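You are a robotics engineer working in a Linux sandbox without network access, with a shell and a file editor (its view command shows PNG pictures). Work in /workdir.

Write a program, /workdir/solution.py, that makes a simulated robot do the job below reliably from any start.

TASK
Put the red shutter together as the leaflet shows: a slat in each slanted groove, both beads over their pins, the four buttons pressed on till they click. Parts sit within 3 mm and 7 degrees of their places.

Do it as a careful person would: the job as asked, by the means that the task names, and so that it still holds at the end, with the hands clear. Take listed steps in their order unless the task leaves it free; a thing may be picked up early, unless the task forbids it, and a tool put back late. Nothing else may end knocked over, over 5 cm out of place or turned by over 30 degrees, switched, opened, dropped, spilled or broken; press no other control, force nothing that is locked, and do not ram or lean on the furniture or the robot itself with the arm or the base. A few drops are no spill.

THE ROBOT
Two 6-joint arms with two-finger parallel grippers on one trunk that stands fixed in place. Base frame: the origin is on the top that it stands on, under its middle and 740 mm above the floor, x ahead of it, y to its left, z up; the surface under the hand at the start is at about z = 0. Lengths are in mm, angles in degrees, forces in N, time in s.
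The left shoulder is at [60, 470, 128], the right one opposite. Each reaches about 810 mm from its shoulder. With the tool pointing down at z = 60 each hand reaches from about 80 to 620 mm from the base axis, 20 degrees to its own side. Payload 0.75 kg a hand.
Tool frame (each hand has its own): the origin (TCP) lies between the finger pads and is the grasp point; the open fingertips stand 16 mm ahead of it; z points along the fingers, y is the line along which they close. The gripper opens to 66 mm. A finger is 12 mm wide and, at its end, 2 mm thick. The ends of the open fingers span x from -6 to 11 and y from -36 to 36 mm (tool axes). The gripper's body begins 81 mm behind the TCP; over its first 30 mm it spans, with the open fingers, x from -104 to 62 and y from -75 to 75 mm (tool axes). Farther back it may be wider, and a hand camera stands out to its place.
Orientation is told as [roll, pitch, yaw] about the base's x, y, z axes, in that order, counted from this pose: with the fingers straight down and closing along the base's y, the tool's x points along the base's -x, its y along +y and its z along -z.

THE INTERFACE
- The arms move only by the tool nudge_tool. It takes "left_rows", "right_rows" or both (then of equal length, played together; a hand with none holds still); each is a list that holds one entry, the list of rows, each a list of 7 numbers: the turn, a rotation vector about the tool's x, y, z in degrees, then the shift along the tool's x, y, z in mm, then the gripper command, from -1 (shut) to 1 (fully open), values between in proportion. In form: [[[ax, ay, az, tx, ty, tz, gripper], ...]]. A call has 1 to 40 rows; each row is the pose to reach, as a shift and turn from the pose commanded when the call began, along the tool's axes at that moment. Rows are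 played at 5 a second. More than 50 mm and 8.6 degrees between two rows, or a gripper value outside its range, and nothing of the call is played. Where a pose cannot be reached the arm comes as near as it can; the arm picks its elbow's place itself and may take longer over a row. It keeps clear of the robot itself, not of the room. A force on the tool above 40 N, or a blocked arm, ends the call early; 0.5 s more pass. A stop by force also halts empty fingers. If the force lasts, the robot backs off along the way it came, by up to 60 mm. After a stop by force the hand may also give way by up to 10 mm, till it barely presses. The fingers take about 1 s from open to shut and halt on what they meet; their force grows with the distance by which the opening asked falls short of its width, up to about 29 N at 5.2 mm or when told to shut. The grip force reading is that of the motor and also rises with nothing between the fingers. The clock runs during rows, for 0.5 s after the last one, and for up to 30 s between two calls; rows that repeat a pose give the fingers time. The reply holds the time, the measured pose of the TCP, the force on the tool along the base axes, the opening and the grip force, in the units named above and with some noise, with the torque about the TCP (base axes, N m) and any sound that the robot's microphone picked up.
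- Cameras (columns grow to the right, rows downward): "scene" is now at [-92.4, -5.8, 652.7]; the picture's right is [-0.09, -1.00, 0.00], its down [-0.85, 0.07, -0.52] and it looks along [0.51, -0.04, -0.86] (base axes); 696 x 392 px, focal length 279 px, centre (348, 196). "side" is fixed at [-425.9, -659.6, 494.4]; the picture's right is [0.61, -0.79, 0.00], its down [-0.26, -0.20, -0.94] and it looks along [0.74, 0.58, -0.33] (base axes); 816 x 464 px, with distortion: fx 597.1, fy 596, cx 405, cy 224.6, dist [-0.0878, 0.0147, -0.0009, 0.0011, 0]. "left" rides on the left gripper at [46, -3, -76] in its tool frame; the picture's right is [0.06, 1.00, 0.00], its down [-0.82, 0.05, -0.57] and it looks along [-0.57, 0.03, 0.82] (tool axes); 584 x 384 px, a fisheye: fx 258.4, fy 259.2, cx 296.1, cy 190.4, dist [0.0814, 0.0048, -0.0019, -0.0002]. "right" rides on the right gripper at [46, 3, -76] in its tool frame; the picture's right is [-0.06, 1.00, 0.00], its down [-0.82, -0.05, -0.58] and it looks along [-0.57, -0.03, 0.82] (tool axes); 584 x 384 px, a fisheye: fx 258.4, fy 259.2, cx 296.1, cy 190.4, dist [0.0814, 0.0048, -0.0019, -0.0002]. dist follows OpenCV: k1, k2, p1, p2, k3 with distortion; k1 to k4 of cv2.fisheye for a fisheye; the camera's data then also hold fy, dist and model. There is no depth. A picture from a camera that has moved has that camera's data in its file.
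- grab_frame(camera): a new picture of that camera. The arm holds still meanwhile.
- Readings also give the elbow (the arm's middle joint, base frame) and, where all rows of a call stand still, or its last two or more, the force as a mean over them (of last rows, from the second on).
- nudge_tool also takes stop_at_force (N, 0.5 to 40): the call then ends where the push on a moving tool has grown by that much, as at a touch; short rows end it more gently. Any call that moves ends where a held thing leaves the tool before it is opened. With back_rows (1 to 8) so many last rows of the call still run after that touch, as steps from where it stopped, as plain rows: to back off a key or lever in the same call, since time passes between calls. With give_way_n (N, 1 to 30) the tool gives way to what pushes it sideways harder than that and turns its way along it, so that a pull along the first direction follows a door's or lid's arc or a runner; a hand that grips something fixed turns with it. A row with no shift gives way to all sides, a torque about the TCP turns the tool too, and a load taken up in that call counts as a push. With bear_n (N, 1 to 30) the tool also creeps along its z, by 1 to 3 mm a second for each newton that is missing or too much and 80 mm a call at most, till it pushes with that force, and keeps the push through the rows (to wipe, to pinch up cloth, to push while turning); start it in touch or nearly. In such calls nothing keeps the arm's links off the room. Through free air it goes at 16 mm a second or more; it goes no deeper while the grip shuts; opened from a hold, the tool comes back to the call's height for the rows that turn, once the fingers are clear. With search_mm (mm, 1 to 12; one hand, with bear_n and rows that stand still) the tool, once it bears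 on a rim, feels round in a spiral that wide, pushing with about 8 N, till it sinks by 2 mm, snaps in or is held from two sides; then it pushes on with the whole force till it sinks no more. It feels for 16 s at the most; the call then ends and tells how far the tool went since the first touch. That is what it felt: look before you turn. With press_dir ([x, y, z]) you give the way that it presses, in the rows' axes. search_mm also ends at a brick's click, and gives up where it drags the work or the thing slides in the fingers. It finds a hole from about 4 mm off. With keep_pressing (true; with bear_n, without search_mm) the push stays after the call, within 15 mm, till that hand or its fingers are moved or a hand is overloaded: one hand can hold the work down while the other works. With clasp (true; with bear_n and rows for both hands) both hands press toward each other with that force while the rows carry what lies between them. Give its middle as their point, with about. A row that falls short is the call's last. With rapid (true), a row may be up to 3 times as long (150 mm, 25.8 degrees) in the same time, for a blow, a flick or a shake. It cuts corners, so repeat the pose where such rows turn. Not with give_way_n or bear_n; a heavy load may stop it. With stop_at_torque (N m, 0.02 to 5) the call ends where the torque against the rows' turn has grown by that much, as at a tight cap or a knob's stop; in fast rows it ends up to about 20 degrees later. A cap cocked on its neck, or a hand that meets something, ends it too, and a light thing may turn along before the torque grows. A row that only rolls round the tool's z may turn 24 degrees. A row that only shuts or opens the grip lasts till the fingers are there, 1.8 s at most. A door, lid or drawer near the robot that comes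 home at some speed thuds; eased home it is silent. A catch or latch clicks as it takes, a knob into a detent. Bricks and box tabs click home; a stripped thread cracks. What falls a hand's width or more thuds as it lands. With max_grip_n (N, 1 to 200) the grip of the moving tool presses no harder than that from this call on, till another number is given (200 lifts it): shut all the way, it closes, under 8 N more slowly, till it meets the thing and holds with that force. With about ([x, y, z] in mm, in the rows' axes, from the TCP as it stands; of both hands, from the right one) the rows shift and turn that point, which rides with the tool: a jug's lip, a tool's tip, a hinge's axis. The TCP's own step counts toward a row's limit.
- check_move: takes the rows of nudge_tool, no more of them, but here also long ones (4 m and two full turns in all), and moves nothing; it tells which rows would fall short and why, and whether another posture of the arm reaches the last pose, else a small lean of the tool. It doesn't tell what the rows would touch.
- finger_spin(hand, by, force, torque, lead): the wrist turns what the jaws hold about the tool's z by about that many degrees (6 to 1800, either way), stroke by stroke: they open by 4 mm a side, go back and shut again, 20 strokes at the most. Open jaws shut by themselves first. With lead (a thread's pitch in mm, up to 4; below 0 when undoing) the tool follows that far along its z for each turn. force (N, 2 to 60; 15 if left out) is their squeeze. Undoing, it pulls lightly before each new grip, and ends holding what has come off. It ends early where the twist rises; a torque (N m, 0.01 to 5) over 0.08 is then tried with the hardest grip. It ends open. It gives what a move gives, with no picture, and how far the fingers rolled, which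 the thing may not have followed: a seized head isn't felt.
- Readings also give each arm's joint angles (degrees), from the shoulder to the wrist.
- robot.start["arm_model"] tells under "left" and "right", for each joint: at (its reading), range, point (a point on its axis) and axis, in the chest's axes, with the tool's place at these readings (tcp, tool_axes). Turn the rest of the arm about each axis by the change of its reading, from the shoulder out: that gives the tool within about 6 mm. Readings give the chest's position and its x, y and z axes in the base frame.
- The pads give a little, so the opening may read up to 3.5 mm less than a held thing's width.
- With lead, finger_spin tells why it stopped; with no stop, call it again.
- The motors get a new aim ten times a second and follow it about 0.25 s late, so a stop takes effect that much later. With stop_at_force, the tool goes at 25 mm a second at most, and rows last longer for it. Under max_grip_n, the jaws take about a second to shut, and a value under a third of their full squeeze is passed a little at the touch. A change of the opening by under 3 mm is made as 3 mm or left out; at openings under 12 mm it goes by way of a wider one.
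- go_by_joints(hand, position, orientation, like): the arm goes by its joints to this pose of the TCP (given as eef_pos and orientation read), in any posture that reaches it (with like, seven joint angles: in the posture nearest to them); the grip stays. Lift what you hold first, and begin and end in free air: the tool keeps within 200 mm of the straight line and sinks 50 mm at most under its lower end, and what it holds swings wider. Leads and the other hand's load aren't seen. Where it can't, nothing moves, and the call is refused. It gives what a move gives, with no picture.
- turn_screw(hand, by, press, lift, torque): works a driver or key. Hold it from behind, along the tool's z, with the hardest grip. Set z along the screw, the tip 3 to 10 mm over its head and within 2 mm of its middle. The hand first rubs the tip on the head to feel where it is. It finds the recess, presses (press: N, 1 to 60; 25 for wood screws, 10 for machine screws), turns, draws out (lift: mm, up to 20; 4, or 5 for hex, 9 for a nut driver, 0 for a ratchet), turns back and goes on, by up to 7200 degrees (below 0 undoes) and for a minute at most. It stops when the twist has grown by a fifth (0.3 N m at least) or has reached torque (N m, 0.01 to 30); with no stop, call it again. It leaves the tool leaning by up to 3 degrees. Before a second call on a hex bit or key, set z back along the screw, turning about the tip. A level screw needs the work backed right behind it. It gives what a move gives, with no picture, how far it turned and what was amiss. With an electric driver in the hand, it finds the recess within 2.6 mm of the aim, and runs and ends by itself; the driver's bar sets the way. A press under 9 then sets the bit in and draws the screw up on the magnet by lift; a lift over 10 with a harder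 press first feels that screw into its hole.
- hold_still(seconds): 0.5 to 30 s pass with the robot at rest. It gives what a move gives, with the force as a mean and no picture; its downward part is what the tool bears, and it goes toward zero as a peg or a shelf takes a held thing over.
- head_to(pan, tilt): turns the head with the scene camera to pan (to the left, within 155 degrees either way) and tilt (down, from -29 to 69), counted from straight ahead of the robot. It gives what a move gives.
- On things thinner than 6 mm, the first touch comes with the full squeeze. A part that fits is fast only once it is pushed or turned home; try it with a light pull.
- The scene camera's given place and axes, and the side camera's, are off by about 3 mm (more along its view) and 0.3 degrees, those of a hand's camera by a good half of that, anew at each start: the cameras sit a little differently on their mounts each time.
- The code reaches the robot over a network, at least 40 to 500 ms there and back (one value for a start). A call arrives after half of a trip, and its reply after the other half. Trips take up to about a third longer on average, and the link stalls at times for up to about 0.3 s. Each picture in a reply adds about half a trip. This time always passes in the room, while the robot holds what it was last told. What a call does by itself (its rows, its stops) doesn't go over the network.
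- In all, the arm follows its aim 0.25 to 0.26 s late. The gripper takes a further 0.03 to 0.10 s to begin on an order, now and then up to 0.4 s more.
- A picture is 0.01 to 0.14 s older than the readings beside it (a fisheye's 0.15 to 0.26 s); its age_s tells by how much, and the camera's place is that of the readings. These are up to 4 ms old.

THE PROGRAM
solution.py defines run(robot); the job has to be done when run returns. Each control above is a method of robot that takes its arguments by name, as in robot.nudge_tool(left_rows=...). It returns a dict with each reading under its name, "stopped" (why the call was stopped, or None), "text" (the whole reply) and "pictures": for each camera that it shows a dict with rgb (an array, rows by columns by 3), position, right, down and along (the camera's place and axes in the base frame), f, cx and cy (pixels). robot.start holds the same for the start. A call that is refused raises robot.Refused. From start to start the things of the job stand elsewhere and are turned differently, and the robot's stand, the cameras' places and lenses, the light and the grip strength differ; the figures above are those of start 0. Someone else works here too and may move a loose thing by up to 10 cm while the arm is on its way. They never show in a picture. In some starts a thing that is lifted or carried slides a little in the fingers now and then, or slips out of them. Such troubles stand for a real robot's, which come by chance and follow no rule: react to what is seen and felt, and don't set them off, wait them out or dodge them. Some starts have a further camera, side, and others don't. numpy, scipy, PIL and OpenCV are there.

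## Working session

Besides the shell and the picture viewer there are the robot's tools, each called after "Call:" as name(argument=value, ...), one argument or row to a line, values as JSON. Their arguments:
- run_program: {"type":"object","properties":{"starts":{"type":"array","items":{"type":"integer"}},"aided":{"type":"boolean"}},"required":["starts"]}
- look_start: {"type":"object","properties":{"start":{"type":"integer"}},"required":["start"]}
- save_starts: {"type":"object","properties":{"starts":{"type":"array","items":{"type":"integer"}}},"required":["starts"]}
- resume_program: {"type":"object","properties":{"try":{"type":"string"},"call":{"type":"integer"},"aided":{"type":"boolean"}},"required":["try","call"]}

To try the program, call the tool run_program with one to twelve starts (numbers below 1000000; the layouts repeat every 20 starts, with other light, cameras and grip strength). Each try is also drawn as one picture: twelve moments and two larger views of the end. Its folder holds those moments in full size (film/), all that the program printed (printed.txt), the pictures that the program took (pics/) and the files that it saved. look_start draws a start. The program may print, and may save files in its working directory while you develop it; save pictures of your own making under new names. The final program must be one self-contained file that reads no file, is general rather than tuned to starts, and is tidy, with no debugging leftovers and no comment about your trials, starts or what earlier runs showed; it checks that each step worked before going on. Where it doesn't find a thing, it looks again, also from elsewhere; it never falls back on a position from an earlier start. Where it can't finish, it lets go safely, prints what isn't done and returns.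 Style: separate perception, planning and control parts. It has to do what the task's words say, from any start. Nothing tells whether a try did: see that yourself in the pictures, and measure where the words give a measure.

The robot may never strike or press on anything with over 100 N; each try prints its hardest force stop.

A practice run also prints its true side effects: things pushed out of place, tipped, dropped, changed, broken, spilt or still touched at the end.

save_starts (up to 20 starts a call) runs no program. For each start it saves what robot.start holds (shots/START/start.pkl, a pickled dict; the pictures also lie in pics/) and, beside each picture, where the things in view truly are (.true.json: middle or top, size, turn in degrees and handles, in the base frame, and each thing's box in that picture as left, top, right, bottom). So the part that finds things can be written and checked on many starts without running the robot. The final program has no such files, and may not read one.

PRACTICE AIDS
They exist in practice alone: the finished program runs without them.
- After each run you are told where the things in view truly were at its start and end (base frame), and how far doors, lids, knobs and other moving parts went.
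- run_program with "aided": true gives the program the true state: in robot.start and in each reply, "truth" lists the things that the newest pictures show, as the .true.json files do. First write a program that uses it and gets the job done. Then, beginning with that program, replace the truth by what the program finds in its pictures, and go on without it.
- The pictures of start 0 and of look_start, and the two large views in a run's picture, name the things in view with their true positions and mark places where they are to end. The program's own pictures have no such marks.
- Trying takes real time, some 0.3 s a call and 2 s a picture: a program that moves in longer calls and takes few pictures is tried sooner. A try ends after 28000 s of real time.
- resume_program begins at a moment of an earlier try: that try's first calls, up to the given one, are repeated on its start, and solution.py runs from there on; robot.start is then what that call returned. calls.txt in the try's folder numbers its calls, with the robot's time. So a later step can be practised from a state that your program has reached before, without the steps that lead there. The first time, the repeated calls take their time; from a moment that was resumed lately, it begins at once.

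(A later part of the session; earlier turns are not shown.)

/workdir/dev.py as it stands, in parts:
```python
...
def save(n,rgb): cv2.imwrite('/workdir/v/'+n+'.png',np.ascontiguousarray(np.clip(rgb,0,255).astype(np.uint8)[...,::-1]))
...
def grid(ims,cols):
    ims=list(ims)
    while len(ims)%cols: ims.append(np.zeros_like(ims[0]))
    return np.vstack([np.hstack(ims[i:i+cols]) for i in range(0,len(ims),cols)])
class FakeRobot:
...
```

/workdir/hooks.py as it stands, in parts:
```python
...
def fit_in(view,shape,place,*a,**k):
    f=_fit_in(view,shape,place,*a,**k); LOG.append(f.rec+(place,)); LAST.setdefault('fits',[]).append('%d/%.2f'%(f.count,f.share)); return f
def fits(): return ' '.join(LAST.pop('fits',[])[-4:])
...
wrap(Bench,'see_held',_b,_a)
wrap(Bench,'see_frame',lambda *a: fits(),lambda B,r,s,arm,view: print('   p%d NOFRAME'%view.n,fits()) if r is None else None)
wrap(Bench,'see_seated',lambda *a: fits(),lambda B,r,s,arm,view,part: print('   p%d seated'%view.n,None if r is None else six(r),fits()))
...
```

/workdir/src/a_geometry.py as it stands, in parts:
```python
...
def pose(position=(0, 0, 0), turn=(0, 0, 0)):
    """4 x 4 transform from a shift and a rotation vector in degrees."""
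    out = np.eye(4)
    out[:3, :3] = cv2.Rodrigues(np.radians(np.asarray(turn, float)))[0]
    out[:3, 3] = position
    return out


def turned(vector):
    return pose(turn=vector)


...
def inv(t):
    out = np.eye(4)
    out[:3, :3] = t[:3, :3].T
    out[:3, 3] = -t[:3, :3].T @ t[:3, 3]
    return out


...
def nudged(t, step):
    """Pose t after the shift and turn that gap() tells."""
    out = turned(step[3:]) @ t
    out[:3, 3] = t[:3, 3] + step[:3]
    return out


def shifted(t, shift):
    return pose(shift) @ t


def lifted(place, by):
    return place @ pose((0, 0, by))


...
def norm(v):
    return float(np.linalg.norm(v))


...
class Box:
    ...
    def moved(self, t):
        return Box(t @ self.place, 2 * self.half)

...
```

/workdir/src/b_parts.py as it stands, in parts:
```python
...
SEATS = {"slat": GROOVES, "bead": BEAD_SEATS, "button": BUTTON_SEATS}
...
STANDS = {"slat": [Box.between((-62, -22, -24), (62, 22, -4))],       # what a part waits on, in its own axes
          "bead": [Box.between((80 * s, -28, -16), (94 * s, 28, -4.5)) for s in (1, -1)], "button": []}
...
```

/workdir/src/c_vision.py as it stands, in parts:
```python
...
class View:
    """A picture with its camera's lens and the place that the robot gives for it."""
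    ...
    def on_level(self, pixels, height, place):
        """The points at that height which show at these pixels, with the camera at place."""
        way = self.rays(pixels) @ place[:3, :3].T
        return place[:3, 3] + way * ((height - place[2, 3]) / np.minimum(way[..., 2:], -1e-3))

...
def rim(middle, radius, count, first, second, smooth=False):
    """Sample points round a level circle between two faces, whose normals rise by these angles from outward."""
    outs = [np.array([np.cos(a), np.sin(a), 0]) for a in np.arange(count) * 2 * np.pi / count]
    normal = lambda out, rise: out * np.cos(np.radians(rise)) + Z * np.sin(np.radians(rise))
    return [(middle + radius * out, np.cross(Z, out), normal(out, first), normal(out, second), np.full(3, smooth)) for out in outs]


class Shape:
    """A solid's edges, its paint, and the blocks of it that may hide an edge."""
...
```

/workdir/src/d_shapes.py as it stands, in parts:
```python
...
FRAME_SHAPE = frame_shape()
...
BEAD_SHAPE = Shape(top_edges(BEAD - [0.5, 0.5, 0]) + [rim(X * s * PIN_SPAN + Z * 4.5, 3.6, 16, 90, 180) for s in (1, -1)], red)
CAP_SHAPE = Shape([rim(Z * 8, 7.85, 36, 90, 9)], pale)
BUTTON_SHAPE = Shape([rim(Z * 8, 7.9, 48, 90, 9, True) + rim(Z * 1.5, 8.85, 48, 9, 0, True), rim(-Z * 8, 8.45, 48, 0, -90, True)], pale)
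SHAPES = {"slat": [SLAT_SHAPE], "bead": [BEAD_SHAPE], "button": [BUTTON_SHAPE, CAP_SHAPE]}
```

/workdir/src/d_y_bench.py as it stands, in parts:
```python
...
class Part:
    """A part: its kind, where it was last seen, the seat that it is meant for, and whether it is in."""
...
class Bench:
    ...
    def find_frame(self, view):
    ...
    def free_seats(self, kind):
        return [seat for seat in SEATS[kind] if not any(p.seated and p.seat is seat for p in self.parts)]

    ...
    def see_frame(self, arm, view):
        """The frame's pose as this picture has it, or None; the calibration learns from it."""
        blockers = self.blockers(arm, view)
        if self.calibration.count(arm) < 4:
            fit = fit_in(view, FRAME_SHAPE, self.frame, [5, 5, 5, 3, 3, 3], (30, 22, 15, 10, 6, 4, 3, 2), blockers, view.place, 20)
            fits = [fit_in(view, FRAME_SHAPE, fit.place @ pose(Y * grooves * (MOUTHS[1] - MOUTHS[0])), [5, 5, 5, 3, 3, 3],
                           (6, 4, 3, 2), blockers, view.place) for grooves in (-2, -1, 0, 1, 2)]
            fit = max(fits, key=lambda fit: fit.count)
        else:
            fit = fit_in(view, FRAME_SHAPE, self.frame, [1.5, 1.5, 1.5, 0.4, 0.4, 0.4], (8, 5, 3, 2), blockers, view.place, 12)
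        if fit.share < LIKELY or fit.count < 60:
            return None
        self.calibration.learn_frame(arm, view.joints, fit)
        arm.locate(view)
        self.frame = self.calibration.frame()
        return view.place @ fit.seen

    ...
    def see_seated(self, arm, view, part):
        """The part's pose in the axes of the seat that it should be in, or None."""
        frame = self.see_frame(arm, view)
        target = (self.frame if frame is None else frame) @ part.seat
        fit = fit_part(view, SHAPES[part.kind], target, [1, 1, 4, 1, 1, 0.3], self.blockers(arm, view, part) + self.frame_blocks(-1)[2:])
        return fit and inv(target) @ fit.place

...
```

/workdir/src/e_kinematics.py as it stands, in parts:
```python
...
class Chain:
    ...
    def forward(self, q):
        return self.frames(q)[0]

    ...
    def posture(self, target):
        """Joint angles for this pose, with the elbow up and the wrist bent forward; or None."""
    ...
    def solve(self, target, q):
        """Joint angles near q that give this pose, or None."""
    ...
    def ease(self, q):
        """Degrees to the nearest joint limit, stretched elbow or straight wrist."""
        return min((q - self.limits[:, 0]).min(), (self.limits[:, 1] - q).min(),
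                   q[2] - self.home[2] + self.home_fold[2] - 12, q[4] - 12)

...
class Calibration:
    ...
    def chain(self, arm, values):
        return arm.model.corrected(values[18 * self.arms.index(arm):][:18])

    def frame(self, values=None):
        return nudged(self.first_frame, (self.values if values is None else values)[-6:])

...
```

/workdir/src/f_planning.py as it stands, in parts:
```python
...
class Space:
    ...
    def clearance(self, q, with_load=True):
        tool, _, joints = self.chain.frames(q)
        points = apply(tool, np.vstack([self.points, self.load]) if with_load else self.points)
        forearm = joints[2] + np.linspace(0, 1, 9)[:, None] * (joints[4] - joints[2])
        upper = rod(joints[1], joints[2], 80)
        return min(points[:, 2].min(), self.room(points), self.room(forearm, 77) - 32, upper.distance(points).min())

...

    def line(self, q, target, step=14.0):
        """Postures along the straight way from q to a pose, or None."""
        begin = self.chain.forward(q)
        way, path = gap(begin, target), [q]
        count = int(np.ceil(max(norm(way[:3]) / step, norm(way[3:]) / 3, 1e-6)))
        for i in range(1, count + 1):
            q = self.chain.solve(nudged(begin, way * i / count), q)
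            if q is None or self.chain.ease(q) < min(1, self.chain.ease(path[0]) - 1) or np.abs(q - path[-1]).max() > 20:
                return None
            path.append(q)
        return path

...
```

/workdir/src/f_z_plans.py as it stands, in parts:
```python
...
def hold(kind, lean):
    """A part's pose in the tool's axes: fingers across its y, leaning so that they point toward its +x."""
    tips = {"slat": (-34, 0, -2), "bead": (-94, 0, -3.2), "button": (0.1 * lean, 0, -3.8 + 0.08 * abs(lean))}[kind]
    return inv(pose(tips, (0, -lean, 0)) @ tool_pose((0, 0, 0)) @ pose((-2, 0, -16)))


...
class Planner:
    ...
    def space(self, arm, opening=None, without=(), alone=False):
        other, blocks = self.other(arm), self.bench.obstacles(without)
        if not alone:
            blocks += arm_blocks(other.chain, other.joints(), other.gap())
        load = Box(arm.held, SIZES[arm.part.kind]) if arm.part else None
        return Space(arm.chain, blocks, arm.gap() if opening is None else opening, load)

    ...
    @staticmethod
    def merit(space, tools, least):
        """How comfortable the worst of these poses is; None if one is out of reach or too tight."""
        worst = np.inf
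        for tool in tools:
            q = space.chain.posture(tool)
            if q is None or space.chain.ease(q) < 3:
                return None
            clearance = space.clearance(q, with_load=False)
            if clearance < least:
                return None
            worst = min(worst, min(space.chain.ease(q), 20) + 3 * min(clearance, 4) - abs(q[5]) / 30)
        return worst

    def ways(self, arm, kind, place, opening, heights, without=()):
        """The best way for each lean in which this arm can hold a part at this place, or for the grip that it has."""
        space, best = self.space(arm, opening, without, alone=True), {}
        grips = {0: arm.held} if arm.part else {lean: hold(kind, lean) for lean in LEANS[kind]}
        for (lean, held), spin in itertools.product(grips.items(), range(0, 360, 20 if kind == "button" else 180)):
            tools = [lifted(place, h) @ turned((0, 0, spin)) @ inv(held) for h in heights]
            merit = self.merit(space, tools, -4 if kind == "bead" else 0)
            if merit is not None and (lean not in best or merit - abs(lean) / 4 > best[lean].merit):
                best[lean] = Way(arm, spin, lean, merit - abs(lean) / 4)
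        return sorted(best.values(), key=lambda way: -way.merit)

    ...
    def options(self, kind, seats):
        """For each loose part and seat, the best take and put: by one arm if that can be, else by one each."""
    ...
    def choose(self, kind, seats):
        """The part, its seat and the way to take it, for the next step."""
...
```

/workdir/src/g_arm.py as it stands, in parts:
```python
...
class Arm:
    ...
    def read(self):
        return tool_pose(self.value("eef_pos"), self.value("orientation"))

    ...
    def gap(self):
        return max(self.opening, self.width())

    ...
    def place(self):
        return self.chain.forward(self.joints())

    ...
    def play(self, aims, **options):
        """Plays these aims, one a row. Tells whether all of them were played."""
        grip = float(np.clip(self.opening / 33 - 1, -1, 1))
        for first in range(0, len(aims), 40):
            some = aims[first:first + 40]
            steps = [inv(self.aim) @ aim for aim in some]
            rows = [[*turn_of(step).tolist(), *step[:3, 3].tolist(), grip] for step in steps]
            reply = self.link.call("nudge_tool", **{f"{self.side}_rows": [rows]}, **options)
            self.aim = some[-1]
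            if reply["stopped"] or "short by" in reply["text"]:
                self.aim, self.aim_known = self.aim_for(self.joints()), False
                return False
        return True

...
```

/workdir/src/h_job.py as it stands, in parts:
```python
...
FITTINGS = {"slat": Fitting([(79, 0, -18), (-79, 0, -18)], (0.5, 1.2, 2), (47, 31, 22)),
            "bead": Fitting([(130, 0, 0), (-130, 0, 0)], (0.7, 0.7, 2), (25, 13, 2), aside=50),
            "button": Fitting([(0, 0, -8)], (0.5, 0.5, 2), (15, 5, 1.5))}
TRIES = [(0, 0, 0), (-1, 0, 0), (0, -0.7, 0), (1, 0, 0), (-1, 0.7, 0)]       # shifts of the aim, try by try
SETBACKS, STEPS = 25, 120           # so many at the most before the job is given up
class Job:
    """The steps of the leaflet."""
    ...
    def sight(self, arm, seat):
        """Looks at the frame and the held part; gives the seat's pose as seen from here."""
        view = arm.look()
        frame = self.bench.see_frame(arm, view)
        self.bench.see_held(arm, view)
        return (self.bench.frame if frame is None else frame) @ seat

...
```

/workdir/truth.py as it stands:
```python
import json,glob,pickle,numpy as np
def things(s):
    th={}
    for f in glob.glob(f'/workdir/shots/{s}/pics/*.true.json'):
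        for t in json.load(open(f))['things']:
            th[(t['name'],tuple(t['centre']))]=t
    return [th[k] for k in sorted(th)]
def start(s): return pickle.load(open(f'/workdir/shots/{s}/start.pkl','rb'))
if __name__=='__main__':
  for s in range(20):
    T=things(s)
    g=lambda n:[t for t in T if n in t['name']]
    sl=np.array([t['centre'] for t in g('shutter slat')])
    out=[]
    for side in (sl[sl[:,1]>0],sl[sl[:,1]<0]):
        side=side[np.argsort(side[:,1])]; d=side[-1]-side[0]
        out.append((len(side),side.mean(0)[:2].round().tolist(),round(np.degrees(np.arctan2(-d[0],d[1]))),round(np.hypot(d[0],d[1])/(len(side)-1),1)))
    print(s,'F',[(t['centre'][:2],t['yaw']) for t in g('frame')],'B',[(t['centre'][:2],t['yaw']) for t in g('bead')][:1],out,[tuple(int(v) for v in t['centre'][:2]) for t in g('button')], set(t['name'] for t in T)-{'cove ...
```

```bash
cd /workdir; cp -r src bak/src_015; cat t22.py; echo ------; cat t24.py; echo -----; cat t19.py; cat exp9.py
```

```text
from dev import *
r=sys.argv[1]; L=loadlog(r); ims=[]
for n in map(int,sys.argv[2:]):
    ls=[l for l in L if l[0]=='fit' and l[1]==n and l[3]=='BUTTON_SHAPE']; l=ls[-1]; v=loadview(r,n)
    ims.append(zoom(v,BUTTON_SHAPE,inv(l[12])@l[15],text='%d guess'%n)); ims.append(zoom(v,BUTTON_SHAPE,l[9],text='%d %.2f'%(l[10],l[11])))
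save('a',grid(ims,4))
------
from dev import *
from scipy.optimize import least_squares
def shape(p):
    rb,zs,rc,zc,zb=p
    return Shape([rim(Z*zc,rc,48,90,0), rim(Z*zs,rb,48,60,0,True), rim(Z*zb,rb,48,0,-90,True)],pale)
obs=[]
for r,ns in (('015_start8',(91,97,102,118,94,95,100,116,121,90,96,101,117)),('015_start9',(81,86,91,84,89,80,85,90))):
    L=loadlog(r)
    for n in ns:
        ls=[l for l in L if l[0]=='fit' and l[1]==n and l[3]=='BUTTON_SHAPE']
        if not ls: continue
        l=ls[0]; v=loadview(r,n); g=inv(l[12])@l[15]; g[:3,3]=l[9][:3,3] if n!=102 else g[:3,3]
        base=l[12]@g; table=base[2,3]<20
        if table: base=pose((*base[:2,3],8)); g=inv(l[12])@base
        obs.append([v,g,table,n,inv(l[12])@l[15]])
p=np.array([9,3,8,5.7,-8.])
for it,reach in enumerate((5,4,3,2,2,2)):
    S=shape(p); data=[]
    for v,g,table,n,_ in obs:
        idx,px,nr,cr=S.visible(v,g,()); off,found,hid=find_edges(v,px,nr,cr,S.paint,reach); data.append((idx[found],px[found]+nr[found]*off[found,None],nr[found]))
    def res(x):
        P=shape(np.r_[x[:4],-8]).points; out=[(x[:4]-[9,3,8,5.7])/[1,1,1,2]*.3]
        for i,((v,g,table,n,_),(idx,m,nr)) in enumerate(zip(obs,data)):
            d=x[4+3*i:7+3*i]; out+= [((v.pixels(apply(g,P[idx]+d))-m)*nr).sum(1)/.3, [d[2]/(.01 if table else 5)]]
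        return np.concatenate(out)
    s=least_squares(res,np.r_[p[:4],np.zeros(3*len(obs))],loss='soft_l1'); p[:4]=s.x[:4]
    for i,o in enumerate(obs): o[1]=o[1]@pose(s.x[4+3*i:7+3*i])
    print(p,np.median(np.abs(s.fun))*.3)
S=shape(p)
for o in obs: print(o[3],o[2],(inv(o[4])@o[1])[:3,3])
save('a',grid([zoom(o[0],S,o[1],size=260,text=str(o[3])) for o in obs],6))
-----
from dev import *
import truth
for r,k in (('015_start4',4),('015_start8',8),('015_start9',9),('013_start0',0),('013_start2',2)):
    L=loadlog(r); pic={l[1]:l[2] for l in L if l[0]=='pic'}; C={l[1]:l for l in L if l[0]=='call'}
    J=Job(FakeRobot(k)); J.bench.find_frame(View(J.link.reading['pictures']['scene'])); cal=J.bench.calibration
    F={}
    for l in L:
        if l[0]=='fit' and l[3]=='FRAME_SHAPE' and l[2]!='scene' and l[11]>.7 and l[10]>60 and (l[1] not in F or l[10]>F[l[1]][10]): F[l[1]]=l
    E={'left':[],'right':[]}
    for n,l in list(F.items())[:80]:
        arm=J.arms[l[2]=='right']; J.link.reading.update(C[pic[n]-1][4])
        q=arm.joints(); pre=arm.chain.forward(q)@arm.chain.mount@l[9]
        if cal.count(arm)>=5: E[l[2]].append(np.r_[apply(cal.frame(),apply(inv(l[9]),[0,0,90]))-apply(arm.chain.forward(q)@arm.chain.mount,[0,0,90]),gap(cal.frame(),pre)[3:]])
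        cal.learn_frame(arm,q,Fit(l[9],l[10],l[11],l[14]))
    for i,s in enumerate(E): print(r,s,len(E[s]),'rms',np.sqrt(np.mean(np.square(E[s]),0)),'mount',cal.values[18*i+6:18*i+12],'stand',cal.values[18*i+12:18*i+18],'off',cal.values[18*i:18*i+6])
    print('   frame',cal.frame()[:3,3],heading(cal.frame()))
def go(robot):
    J=Job(robot); J.prepare()
    rng=np.random.default_rng(1)
    for arm in J.arms:
        side=np.sign(arm.chain.shoulder[1]); n=0
        while n<34:
            ang=(rng.uniform(-60,60),rng.uniform(-50,50),rng.uniform(-170,170))
            R=turned((ang[0],ang[1],0))@tool_pose((0,0,0),(0,0,ang[2]))
            aimpt=apply(J.bench.frame,(rng.uniform(-70,70),rng.uniform(-120,120),50))
            cam=R@arm.calibration.given_mount
            d=unit(cam[:3,2]+R[:3,2])
            tool=shifted(R,aimpt-d*rng.uniform(140,260)-cam[:3,3])
            if d[2]>-0.5 or tool[2,3]<100: continue
            q=J.planner.space(arm).allows(tool,25,8)
            if q is None: continue
            try: J.go(arm,q)
            except Blocked as e: print(e); continue
            v=arm.look(); n+=1
            fit=fit_in(v,FRAME_SHAPE,J.bench.frame,[4,4,4,1.5,1.5,1.5],(15,10,6,4,3,2),(),v.place,tries=6)
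            print(arm.side,v.joints.round(),fit.count,round(fit.share,2),gap(J.bench.frame,fit.place))
        J.park(arm)
```

```bash
cd /workdir; python t24.py
```

```text
[ 8.61  4.43  8.02  6.08 -8.  ] 0.2439902816626729
[ 8.62  4.5   8.03  6.02 -8.  ] 0.24900716053981337
[ 8.56  5.06  8.03  6.29 -8.  ] 0.238226811095478
[ 8.55  5.21  8.03  6.39 -8.  ] 0.23937774046863353
[ 8.52  5.4   8.03  6.47 -8.  ] 0.24253201181821538
[ 8.51  5.44  8.02  6.49 -8.  ] 0.24332817079032507
91 False [ 1.48 -0.46  0.5 ]
97 False [-0.35  0.15  0.06]
102 False [ 4.24  0.09 -1.18]
118 False [1.24 0.06 0.05]
94 False [-0.77 -0.85  2.44]
95 False [-0.73 -0.79  1.04]
100 False [-1.05  0.81  1.74]
116 False [-2.27  0.93  3.26]
121 False [0.17 0.11 2.08]
90 True [-1.12  0.83  0.01]
96 True [ 1.32  0.17 -0.  ]
101 True [-0.71 -0.27 -0.01]
117 True [-0.22  0.6  -0.  ]
81 False [ 2.43 -0.36 -0.99]
86 False [ 0.67  0.16 -0.87]
91 False [ 1.34 -0.35 -0.75]
84 False [-1.31 -0.53  2.03]
89 False [-1.48  0.26  2.18]
80 True [-0.22 -0.04 -0.  ]
85 True [-3.79  1.05 -0.  ]
90 True [-0.76 -0.42 -0.  ]
```

View /workdir/v/a.png

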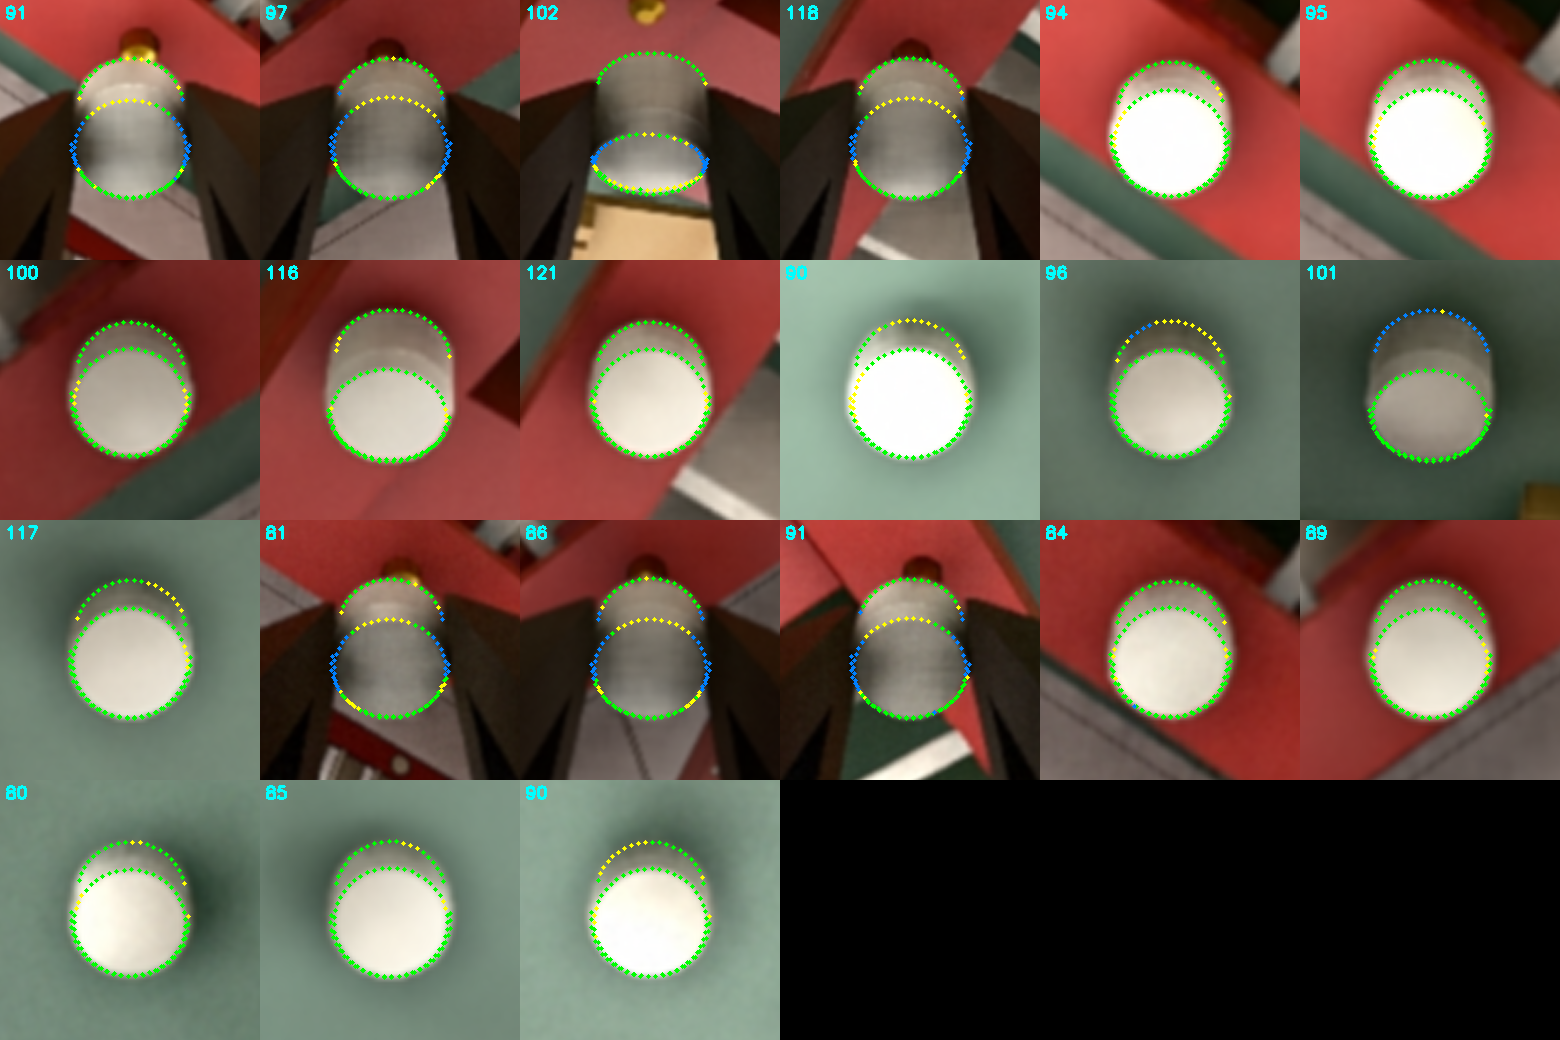

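```bash
cd /workdir; python - <<'E'
import re
def sub(f,a,b,n=1):
    s=open('src/'+f).read(); assert a in s,(f,a); open('src/'+f,'w').write(s.replace(a,b) if n==0 else s.replace(a,b,n))
sub('d_shapes.py','CAP_SHAPE = Shape([rim(Z * 8, 7.85, 36, 90, 9)], pale)','CAP_SHAPE = Shape([rim(Z * 6.3, 8.0, 36, 80, 9)], pale)')
sub('d_shapes.py','rim(Z * 8, 7.9, 48, 90, 9, True) + rim(Z * 1.5, 8.85, 48, 9, 0, True), rim(-Z * 8, 8.45, 48, 0, -90, True)]','rim(Z * 6.3, 8.0, 48, 80, 12, True) + rim(Z * 2.5, 8.8, 48, 12, 0, True), rim(-Z * 8, 8.5, 48, 0, -90, True)]')
sub('f_z_plans.py','-3.8 + 0.08 * abs(lean)','-5.2 + 0.1 * abs(lean)')
# no frame sighting once beads cover it
sub('d_y_bench.py','''        """The frame's pose as this picture has it, or None; the calibration learns from it."""
        blockers''','''        """The frame's pose as this picture has it, or else as it is known; the calibration learns from it."""
        if not self.free_seats("bead"):
            return self.frame
        blockers''')
sub('d_y_bench.py','''fit.count < 60:
            return None''','''fit.count < 60:
            return self.frame''')
sub('d_y_bench.py','''        frame = self.see_frame(arm, view)
        target = (self.frame if frame is None else frame) @ part.seat''','''        target = self.see_frame(arm, view) @ part.seat''')
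sub('h_job.py','return (self.bench.frame if frame is None else frame) @ seat','return frame @ seat')
# long steps
sub('g_arm.py','''        grip = float(np.clip(self.opening / 33 - 1, -1, 1))
''','''        grip = float(np.clip(self.opening / 33 - 1, -1, 1))
        aims = [step for a, b in zip([self.aim, *aims], aims) for step in steps_between(a, b, 48, 8)]
''')
sub('a_geometry.py','''def shifted(t, shift):''','''def steps_between(a, b, most_shift, most_turn):
    """Evenly spaced poses that lead from a to b, the last of them b."""
    way = gap(a, b)
    count = int(np.ceil(max(norm(way[:3]) / most_shift, norm(way[3:]) / most_turn, 1e-6)))
    return [nudged(a, way * i / count) for i in range(1, count + 1)]


def shifted(t, shift):''')
sub('f_planning.py','''        begin = self.chain.forward(q)
        way, path = gap(begin, target), [q]
        count = int(np.ceil(max(norm(way[:3]) / step, norm(way[3:]) / 3, 1e-6)))
        for i in range(1, count + 1):
            q = self.chain.solve(nudged(begin, way * i / count), q)''','''        path = [q]
        for tool in steps_between(self.chain.forward(q), target, 14, 3):
            q = self.chain.solve(tool, q)''')
sub('f_planning.py','def line(self, q, target, step=14.0):','def line(self, q, target):')
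sub('h_job.py','TRIES = [(0, 0, 0), (-1, 0, 0),','TRIES = [(0, 0, 0), (0, 0, 0), (-1, 0, 0),')
sub('h_job.py','(25, 13, 2), aside=50','(25, 14, 2), aside=50')
# reach margin
sub('f_z_plans.py','def merit(space, tools, least):','def merit(space, tools, least, ease):')
sub('f_z_plans.py','space.chain.ease(q) < 3:','space.chain.ease(q) < ease:')
sub('f_z_plans.py','-4 if kind == "bead" else 0)','-4 if kind == "bead" else 0, 2 if arm.part else 6)')
s=open('hooks.py').read()
s=s.replace("print('   p%d NOFRAME'%view.n,fits()) if r is None else None","print('   p%d NOFRAME'%view.n,fits()) if r is B.frame and B.free_seats('bead') else None")
open('hooks.py','w').write(s)
E
cat > t9.py <<'E'
from dev import *
import truth,time,sys
def setup(k):
    J=Job(FakeRobot(k)); J.bench.find_frame(View(J.link.reading['pictures']['scene'])); T=truth.things(k)
    J.bench.frame=pose((np.array(J.bench.frame[:3,3])-[40,20,0]).__truediv__(50).round()*50+[40,20,0])
    sl=np.array([t['centre'] for t in T if 'shutter slat' in t['name']])
    for side in (sl[sl[:,1]>0],sl[sl[:,1]<0]):
        side=side[np.argsort(side[:,1])]; d=side[-1]-side[0]
        for c in side: J.bench.parts.append(Part('slat',pose(c,(0,0,np.degrees(np.arctan2(-d[0],d[1]))))))
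    for t in T:
        if 'bead' in t['name']: J.bench.parts.append(Part('bead',pose(np.array(t['centre'])-[0,0,.5],(0,0,t['yaw']))))
        if 'button' in t['name']: J.bench.parts.append(Part('button',pose(t['centre'])))
    for p in J.bench.parts: J.bench.stands+=[(p.kind,b.moved(p.place)) for b in STANDS[p.kind]]
    return J
if __name__=='__main__':
  for k in (map(int,sys.argv[1:]) if sys.argv[1:] else range(20)):
    J=setup(k); out=[]; t=time.time()
    for kind in SEATS:
        while J.bench.free_seats(kind):
            seats=J.bench.free_seats(kind); seats=seats[:1] if kind=='slat' else seats
            try: part,seat,a=J.planner.choose(kind,seats)
            except Blocked as e: out.append('!!'+str(e)); break
            T=J.planner.options(kind,[seat]); _,a,b=T[part,0]
            part.seat=seat; part.place=J.bench.frame@seat; part.seated=True
            out.append(f"{a.arm.side[0]}{a.lean}{b.arm.side[0].upper()+str(b.lean) if a.arm is not b.arm else ''}({min(a.merit,b.merit):.0f})")
        out.append('|')
    print(k,J.bench.frame[:2,3],' '.join(out),round(time.time()-t),flush=True)
E
(python t9.py 0 1 2 3 4 5 6 7 8 9 > /tmp/a.txt &  python t9.py 10 11 12 13 14 15 16 17 18 19 > /tmp/b.txt; wait); cat /tmp/a.txt /tmp/b.txt; python truth.py | cut -c1-260
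```

```text
0 [390.  20.] r0(26) r0(26) r0(26) r0(25) l0R0(26) l0R0(26) l10(20) l0(26) l0(25) | l0(23) r0(23) | r0(28) l0(27) r0(28) l0(28) | 25
1 [390. -80.] r0(26) r0(25) r0(25) r0(25) l0R0(24) l0R0(24) l0R0(24) l0R0(24) l0R0(24) | r0(23) l0(23) | r0(28) l14(22) r0(27) l0(28) | 22
2 [340. -30.] r0(25) r0(25) r0(25) r0(24) l0R0(26) l0R0(25) l0R0(25) l10(19) l0(25) | l0(24) r0(23) | r0(28) l0(28) r0(26) l0(28) | 21
3 [390. -80.] r0(25) r0(25) r0(24) r0(24) l0R0(25) l0R0(24) l0R0(24) l0R0(24) l0R0(24) | r0(23) l0(23) | r0(28) l14(24) r-14(25) l0(28) | 21
4 [390. -80.] r0(26) r0(26) r0(26) r0(25) l0R0(26) l0R0(26) l0R0(25) l0R0(25) l0R0(25) | r0(23) l0(23) | r0(28) l14(24) r0(28) l0(28) | 27
5 [290. -80.] r0(26) r0(26) r0(26) r0(25) l0R0(25) l0R0(25) l0R0(25) l0R0(25) l0(20) | r0(24) l0(24) | r0(25) l0(28) r0(27) !!no button is in reach | 19
6 [390. -80.] r0(26) r0(26) r0(26) r0(25) l0R0(26) l0R0(25) l0R0(25) l0R0(25) l0R0(25) | r0(23) l0(23) | r0(28) l14(25) r0(28) l0(25) | 24
7 [340. -30.] r0(25) r0(25) r0(24) r0(24) l0R0(26) l0R0(26) l0R0(26) l10(20) l0(25) | r0(24) r0(23) | r0(28) l0(28) r0(28) l-14(19) | 25
8 [390.  20.] r0(26) r0(26) r0(26) r0(26) l0R0(26) l0R0(26) l10(20) l0(26) l0(25) | l0(23) l0(23) | r0(28) l0(28) l28(18) l0(28) | 22
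9 [340. -30.] r0(26) r0(26) r0(25) r0(25) l0R0(25) l0R0(25) l0R0(25) l10(19) l0(25) | l0(23) r0(23) | r0(28) l0(28) r0(28) l0(28) | 25
10 [340. -30.] r0(26) r0(25) r0(25) r0(25) l0R0(25) l0R0(25) l0R0(25) l10(19) l0(25) | r0(24) r0(23) | r0(28) l0(28) r0(28) l0(28) | 25
11 [390. -80.] r0(25) r0(25) r0(25) r0(25) l0R0(25) l0R0(24) l0R0(24) l0R0(24) l0R0(24) | r0(23) l0(23) | r0(28) l14(24) r0(28) l0(28) | 23
12 [390. -80.] r0(25) r0(25) r0(25) r0(25) l0R0(24) l0R0(24) l0R0(24) l0R0(24) l0R0(24) | r0(23) l0(23) | r0(28) l14(25) r0(28) l0(28) | 22
13 [390. -30.] r0(26) r0(25) r0(25) r0(25) l0R0(25) l0R0(25) l0R0(25) l10(19) l0(23) | r0(23) r0(23) | r0(28) l0(28) r-14(25) l0(28) | 20
14 [390.  20.] r0(25) r0(25) r0(25) r0(25) l0R0(26) l0R0(26) l10(19) l0(25) l0(25) | l0(23) r0(23) | r0(28) l0(28) r0(28) l0(28) | 20
15 [390. -80.] r0(26) r0(26) r0(26) r0(26) l0R0(25) l0R0(25) l0R0(25) l0R0(24) l0R0(24) | r0(23) l0(23) | r0(28) l14(23) r0(28) l0(28) | 18
16 [390.  20.] r0(25) r0(25) r0(25) r0(24) l0R0(26) l0R0(26) l10(20) l0(25) l0(25) | l0(24) l0(23) | r0(28) l0(28) r0(28) l0(28) | 21
17 [390. -80.] r0(25) r0(25) r0(24) r0(24) l0R0(25) l0R0(25) l0R0(25) l0R0(25) l0R0(25) | r0(23) l0(23) | r0(28) l14(23) r0(28) l0(28) | 25
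18 [390. -80.] r0(26) r0(26) r0(26) r0(26) l0R0(25) l0R0(25) l0R0(25) l0R0(25) l0R0(25) | r0(23) l0(23) | r0(28) l14(24) r0(28) l0(28) | 22
19 [390.  20.] r0(26) r0(25) r0(25) r0(25) l0R0(24) l0R0(24) l10(18) l0(24) l0(24) | l0(23) r0(23) | r0(28) l0(28) r0(28) l0(28) | 24
0 F [] B [([194.0, 43.0], -90.0)] [(5, [409.0, 370.0], -13, np.float64(34.1)), (4, [403.0, -288.0], 21, np.float64(33.9))] [(83, -58), (138, -336), (138, 19), (197, 277)] {'slat comb'}
1 F [([390.0, -80.0], -90.0)] B [([204.0, -100.0], -92.0)] [(5, [372.0, 245.0], 19, np.float64(33.9)), (4, [329.0, -399.0], -6, np.float64(34.2))] [(71, -303), (98, -47), (188, 369), (191, -504)] set()
2 F [([340.0, -30.0], -90.0)] B [([121.0, -34.0], -81.0)] [(5, [330.0, 305.0], -7, np.float64(34.0)), (4, [244.0, -334.0], 4, np.float64(34.1))] [(17, -168), (123, 290), (213, -436), (349, 457)] set()
3 F [([390.0, -80.0], -90.0)] B [([179.0, -95.0], -92.0)] [(5, [383.0, 285.0], 17, np.float64(33.9)), (4, [356.0, -408.0], -27, np.float64(34.0))] [(115, -169), (121, 32), (183, -450), (185, 156)] set()
4 F [([390.0, -80.0], -90.0)] B [([198.0, -80.0], -90.0)] [(5, [444.0, 260.0], -11, np.float64(33.8)), (4, [446.0, -400.0], 0, np.float64(34.0))] [(115, 49), (159, -32), (249, -345), (317, -383)] set()
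5 F [([290.0, -80.0], -90.0)] B [([91.0, -102.0], -89.0)] [(5, [253.0, 259.0], -15, np.float64(33.8)), (4, [284.0, -432.0], 15, np.float64(34.2))] [(-38, -97), (117, -369), (117, 274), (248, -316)] set()
6 F [([390.0, -80.0], -90.0)] B [([189.0, -63.0], -89.0)] [(5, [328.0, 288.0], -11, np.float64(34.2)), (4, [378.0, -376.0], 8, np.float64(34.0))] [(144, 372), (145, 77), (149, -349), (270, -386)] set()
7 F [] B [([151.0, 5.0], -93.0)] [(5, [369.0, 342.0], -11, np.float64(33.9)), (4, [388.0, -384.0], -26, np.float64(34.1))] [(61, -284), (71, 45), (190, 406), (212, -283)] {'slat comb'}
8 F [([390.0, 20.0], -90.0)] B [([202.0, -100.0], -88.0)] [(5, [340.0, 393.0], -22, np.float64(33.9)), (4, [444.0, -316.0], 19, np.float64(33.8))] [(130, 303), (153, -317), (257, 178), (267, 252)] set()
9 F [([340.0, -30.0], -90.0)] B [([156.0, -66.0], -91.0)] [(5, [379.0, 311.0], 6, np.float64(33.9)), (4, [449.0, -360.0], 29, np.float64(33.9))] [(73, -91), (83, 126), (221, 281), (248, -359)] set()
10 F [([340.0, -30.0], -90.0)] B [([139.0, -5.0], -94.0)] [(5, [400.0, 303.0], 7, np.float64(34.0)), (4, [414.0, -373.0], -5, np.float64(34.1))] [(75, -266), (77, -140), (138, 288), (199, 289)] set()
11 F [([390.0, -80.0], -90.0)] B [([203.0, -96.0], -90.0)] [(5, [435.0, 267.0], 20, np.float64(34.0)), (4, [398.0, -380.0], -9, np.float64(34.1))] [(189, 166), (209, 228), (267, -520), (267, -415)] set()
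12 F [([390.0, -80.0], -90.0)] B [([205.0, -125.0], -92.0)] [(5, [292.0, 238.0], 8, np.float64(34.0)), (4, [384.0, -402.0], 38, np.float64(33.9))] [(119, -261), (192, -338), (263, 403), (461, 287)] set()
13 F [([390.0, -30.0], -90.0)] B [([187.0, -88.0], -97.0)] [(5, [312.0, 288.0], -3, np.float64(34.1)), (4, [462.0, -372.0], -5, np.float64(33.8))] [(115, -365), (186, 282), (253, -312), (291, 452)] set()
14 F [] B [([190.0, 82.0], -94.0)] [(5, [264.0, 377.0], -5, np.float64(34.1)), (4, [376.0, -297.0], -6, np.float64(34.2))] [(102, 230), (250, -177), (258, -399), (431, 422)] {'slat comb'}
15 F [([390.0, -80.0], -90.0)] B [([157.0, -99.0], -95.0)] [(5, [296.0, 236.0], -5, np.float64(33.9)), (4, [432.0, -416.0], 4, np.float64(34.1))] [(243, 411), (253, -540), (271, -334), (330, 392)] set()
16 F [] B [([156.0, -26.0], -85.0)] [(5, [450.0, 340.0], -1, np.float64(33.8)), (4, [352.0, -288.0], -4, np.float64(34.1))] [(125, -303), (140, 206), (264, 454), (460, -400)] {'slat comb'}
17 F [([390.0, -80.0], -90.0)] B [([169.0, -105.0], -91.0)] [(5, [476.0, 275.0], 11, np.float64(34.1)), (4, [436.0, -421.0], -35, np.float64(34.0))] [(192, -313), (248, -401), (249, 100), (283, 404)] set()
18 F [([390.0, -80.0], -90.0)] B [([205.0, -110.0], -92.0)] [(5, [370.0, 234.0], -10, np.float64(34.0)), (4, [493.0, -406.0], 3, np.float64(34.1))] [(152, 160), (191, 388), (247, -470), (291, -430)] set()
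19 F [([390.0, 20.0], -90.0)] B [([190.0, -22.0], -91.0)] [(5, [348.0, 348.0], 35, np.float64(33.7)), (4, [255.0, -314.0], 18, np.float64(34.0))] [(78, 219), (88, -90), (190, 254), (440, -281)] set()
```

```bash
cd /workdir; cat > t25.py <<'E'
from t9 import *
J=setup(5); arm=J.arms[1]
part=[p for p in J.bench.parts if p.kind=='button' and abs(p.place[1,3]+369)<3][0]
J.bench.parts=[part]
sp=J.planner.space(arm,34,[part],alone=True)
print(arm.chain.limits.T,arm.chain.hand)
for lean in (0,14,28,40,-14,-28,-40):
    rows=[]
    for spin in range(0,360,20):
        o=[]
        for h in (0,50):
            tool=lifted(part.place,h)@turned((0,0,spin))@inv(hold('button',lean)); q=arm.chain.posture(tool)
            o+=[np.nan,np.nan] if q is None else [arm.chain.ease(q),sp.clearance(q,False)]
        rows.append((min(o[1],o[3]) if min(o[0],o[2])>0 else -99,spin,np.array(o),q))
    print(lean,*sorted(rows,key=lambda r:-r[0])[0])
v=View(truth.start(5)['pictures']['scene']); save('a',cv2.resize(v.rgb[170:392,400:696],None,fx=4,fy=4,interpolation=cv2.INTER_CUBIC))
E
python t25.py
```

```text
[[-175. -104.    2. -175. -105. -175.]
 [ 175.   70.  178.  175.  126.  175.]] 199.72325853540443
0 -7.316442685858508 20 [15.14 -7.32 22.   -7.32] [ 59.77 -41.94 156.     0.03  65.98  39.71]
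14 -12.027869039775826 180 [ 19.33 -12.03  25.3  -12.03] [  43.6   -33.28  152.7    10.13   71.07 -140.62]
28 -4.107321501546636 220 [ 2.5  -4.11  3.86 17.32] [  51.16  -16.16  144.37    5.3    79.34 -171.14]
40 -0.28412483874609507 220 [ 0.43 -0.28  1.79 29.32] [  49.51   -5.6   139.74    6.11   85.46 -173.21]
-14 -0.6925593990716266 60 [23.15 -0.69 28.6   4.25] [ 60.29 -27.51 149.4    0.08  72.17   0.21]
-28 -1.5712118100849466 40 [30.03 -1.57 34.08 27.37] [ 50.97 -15.12 143.92   5.24  78.86   8.65]
-40 -5.744092636934177 80 [36.   -5.74 38.74 29.59] [ 71.    -4.56 139.26  -5.79  85.04  -6.46]
```

View /workdir/v/a.png

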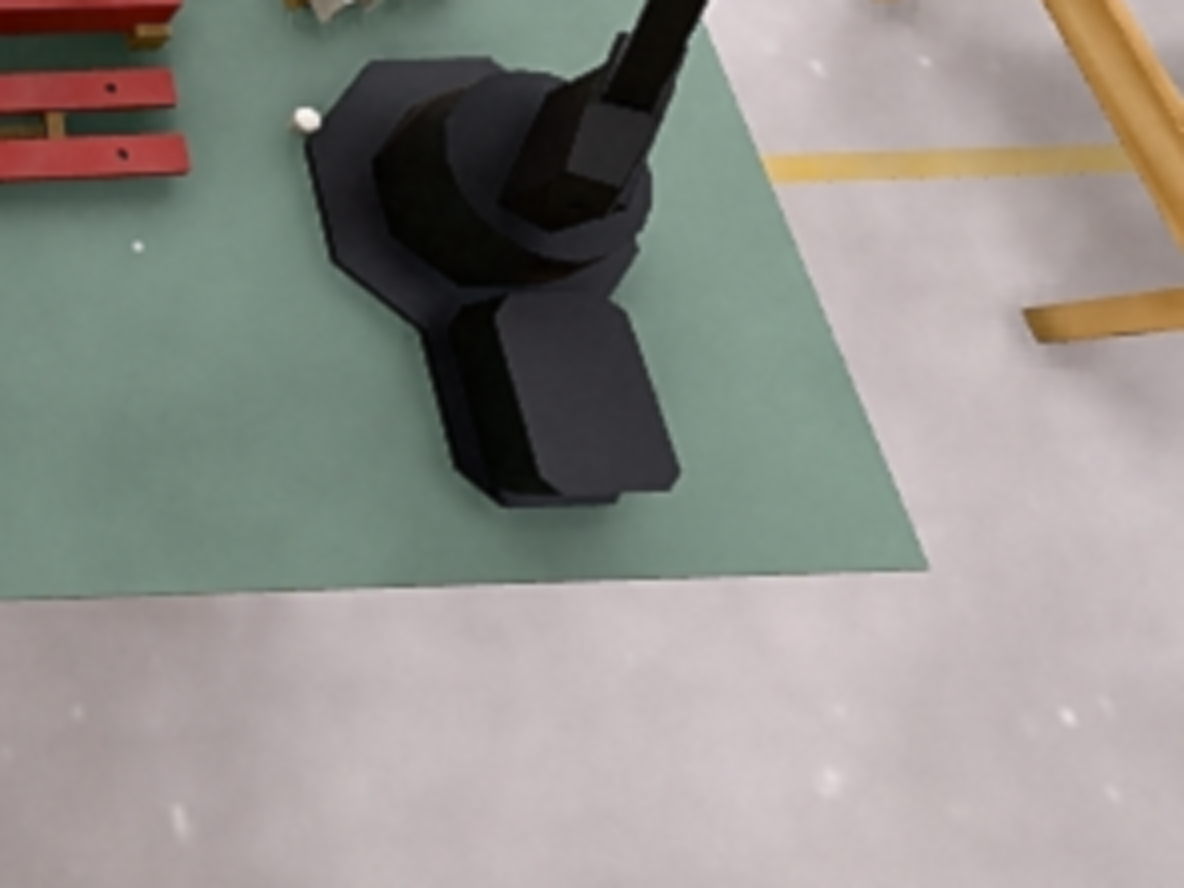

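```bash
cd /workdir; cat > t26.py <<'E'
from t9 import *
J=setup(5); v=View(truth.start(5)['pictures']['scene'])
f=fit_in(v,FRAME_SHAPE,J.bench.frame,[4,4,4,.4,.4,.4],(5,3,2),(),v.place); v.place=J.bench.frame@inv(f.seen)
px=(np.array([(370,62),(492,57),(308,143),(333,260),(422,328),(307,119),(456,468),(497,504),(377,158),(530,290)])+.5)/4-.5+[400,170]
for z in (0,10,20): print(z,(v.on_level(px,z,v.place)[:,:2]-[60,-470]).round().tolist())
ims=[]
for k in (0,5,13,6):
    S=truth.start(k)['pictures']
    if 'side' in S: ims.append(S['side']['rgb'])
save('a',grid(ims,2))
E
python t26.py
```

```text
0 [[104.0, 38.0], [105.0, -53.0], [43.0, 97.0], [-41.0, 99.0], [-87.0, 51.0], [61.0, 94.0], [-174.0, 53.0], [-195.0, 34.0], [31.0, 51.0], [-65.0, -28.0]]
10 [[100.0, 45.0], [101.0, -44.0], [40.0, 103.0], [-43.0, 105.0], [-89.0, 58.0], [58.0, 100.0], [-174.0, 60.0], [-195.0, 41.0], [27.0, 58.0], [-66.0, -20.0]]
20 [[96.0, 51.0], [97.0, -36.0], [37.0, 109.0], [-45.0, 111.0], [-90.0, 64.0], [54.0, 106.0], [-174.0, 66.0], [-194.0, 47.0], [24.0, 64.0], [-68.0, -12.0]]
```

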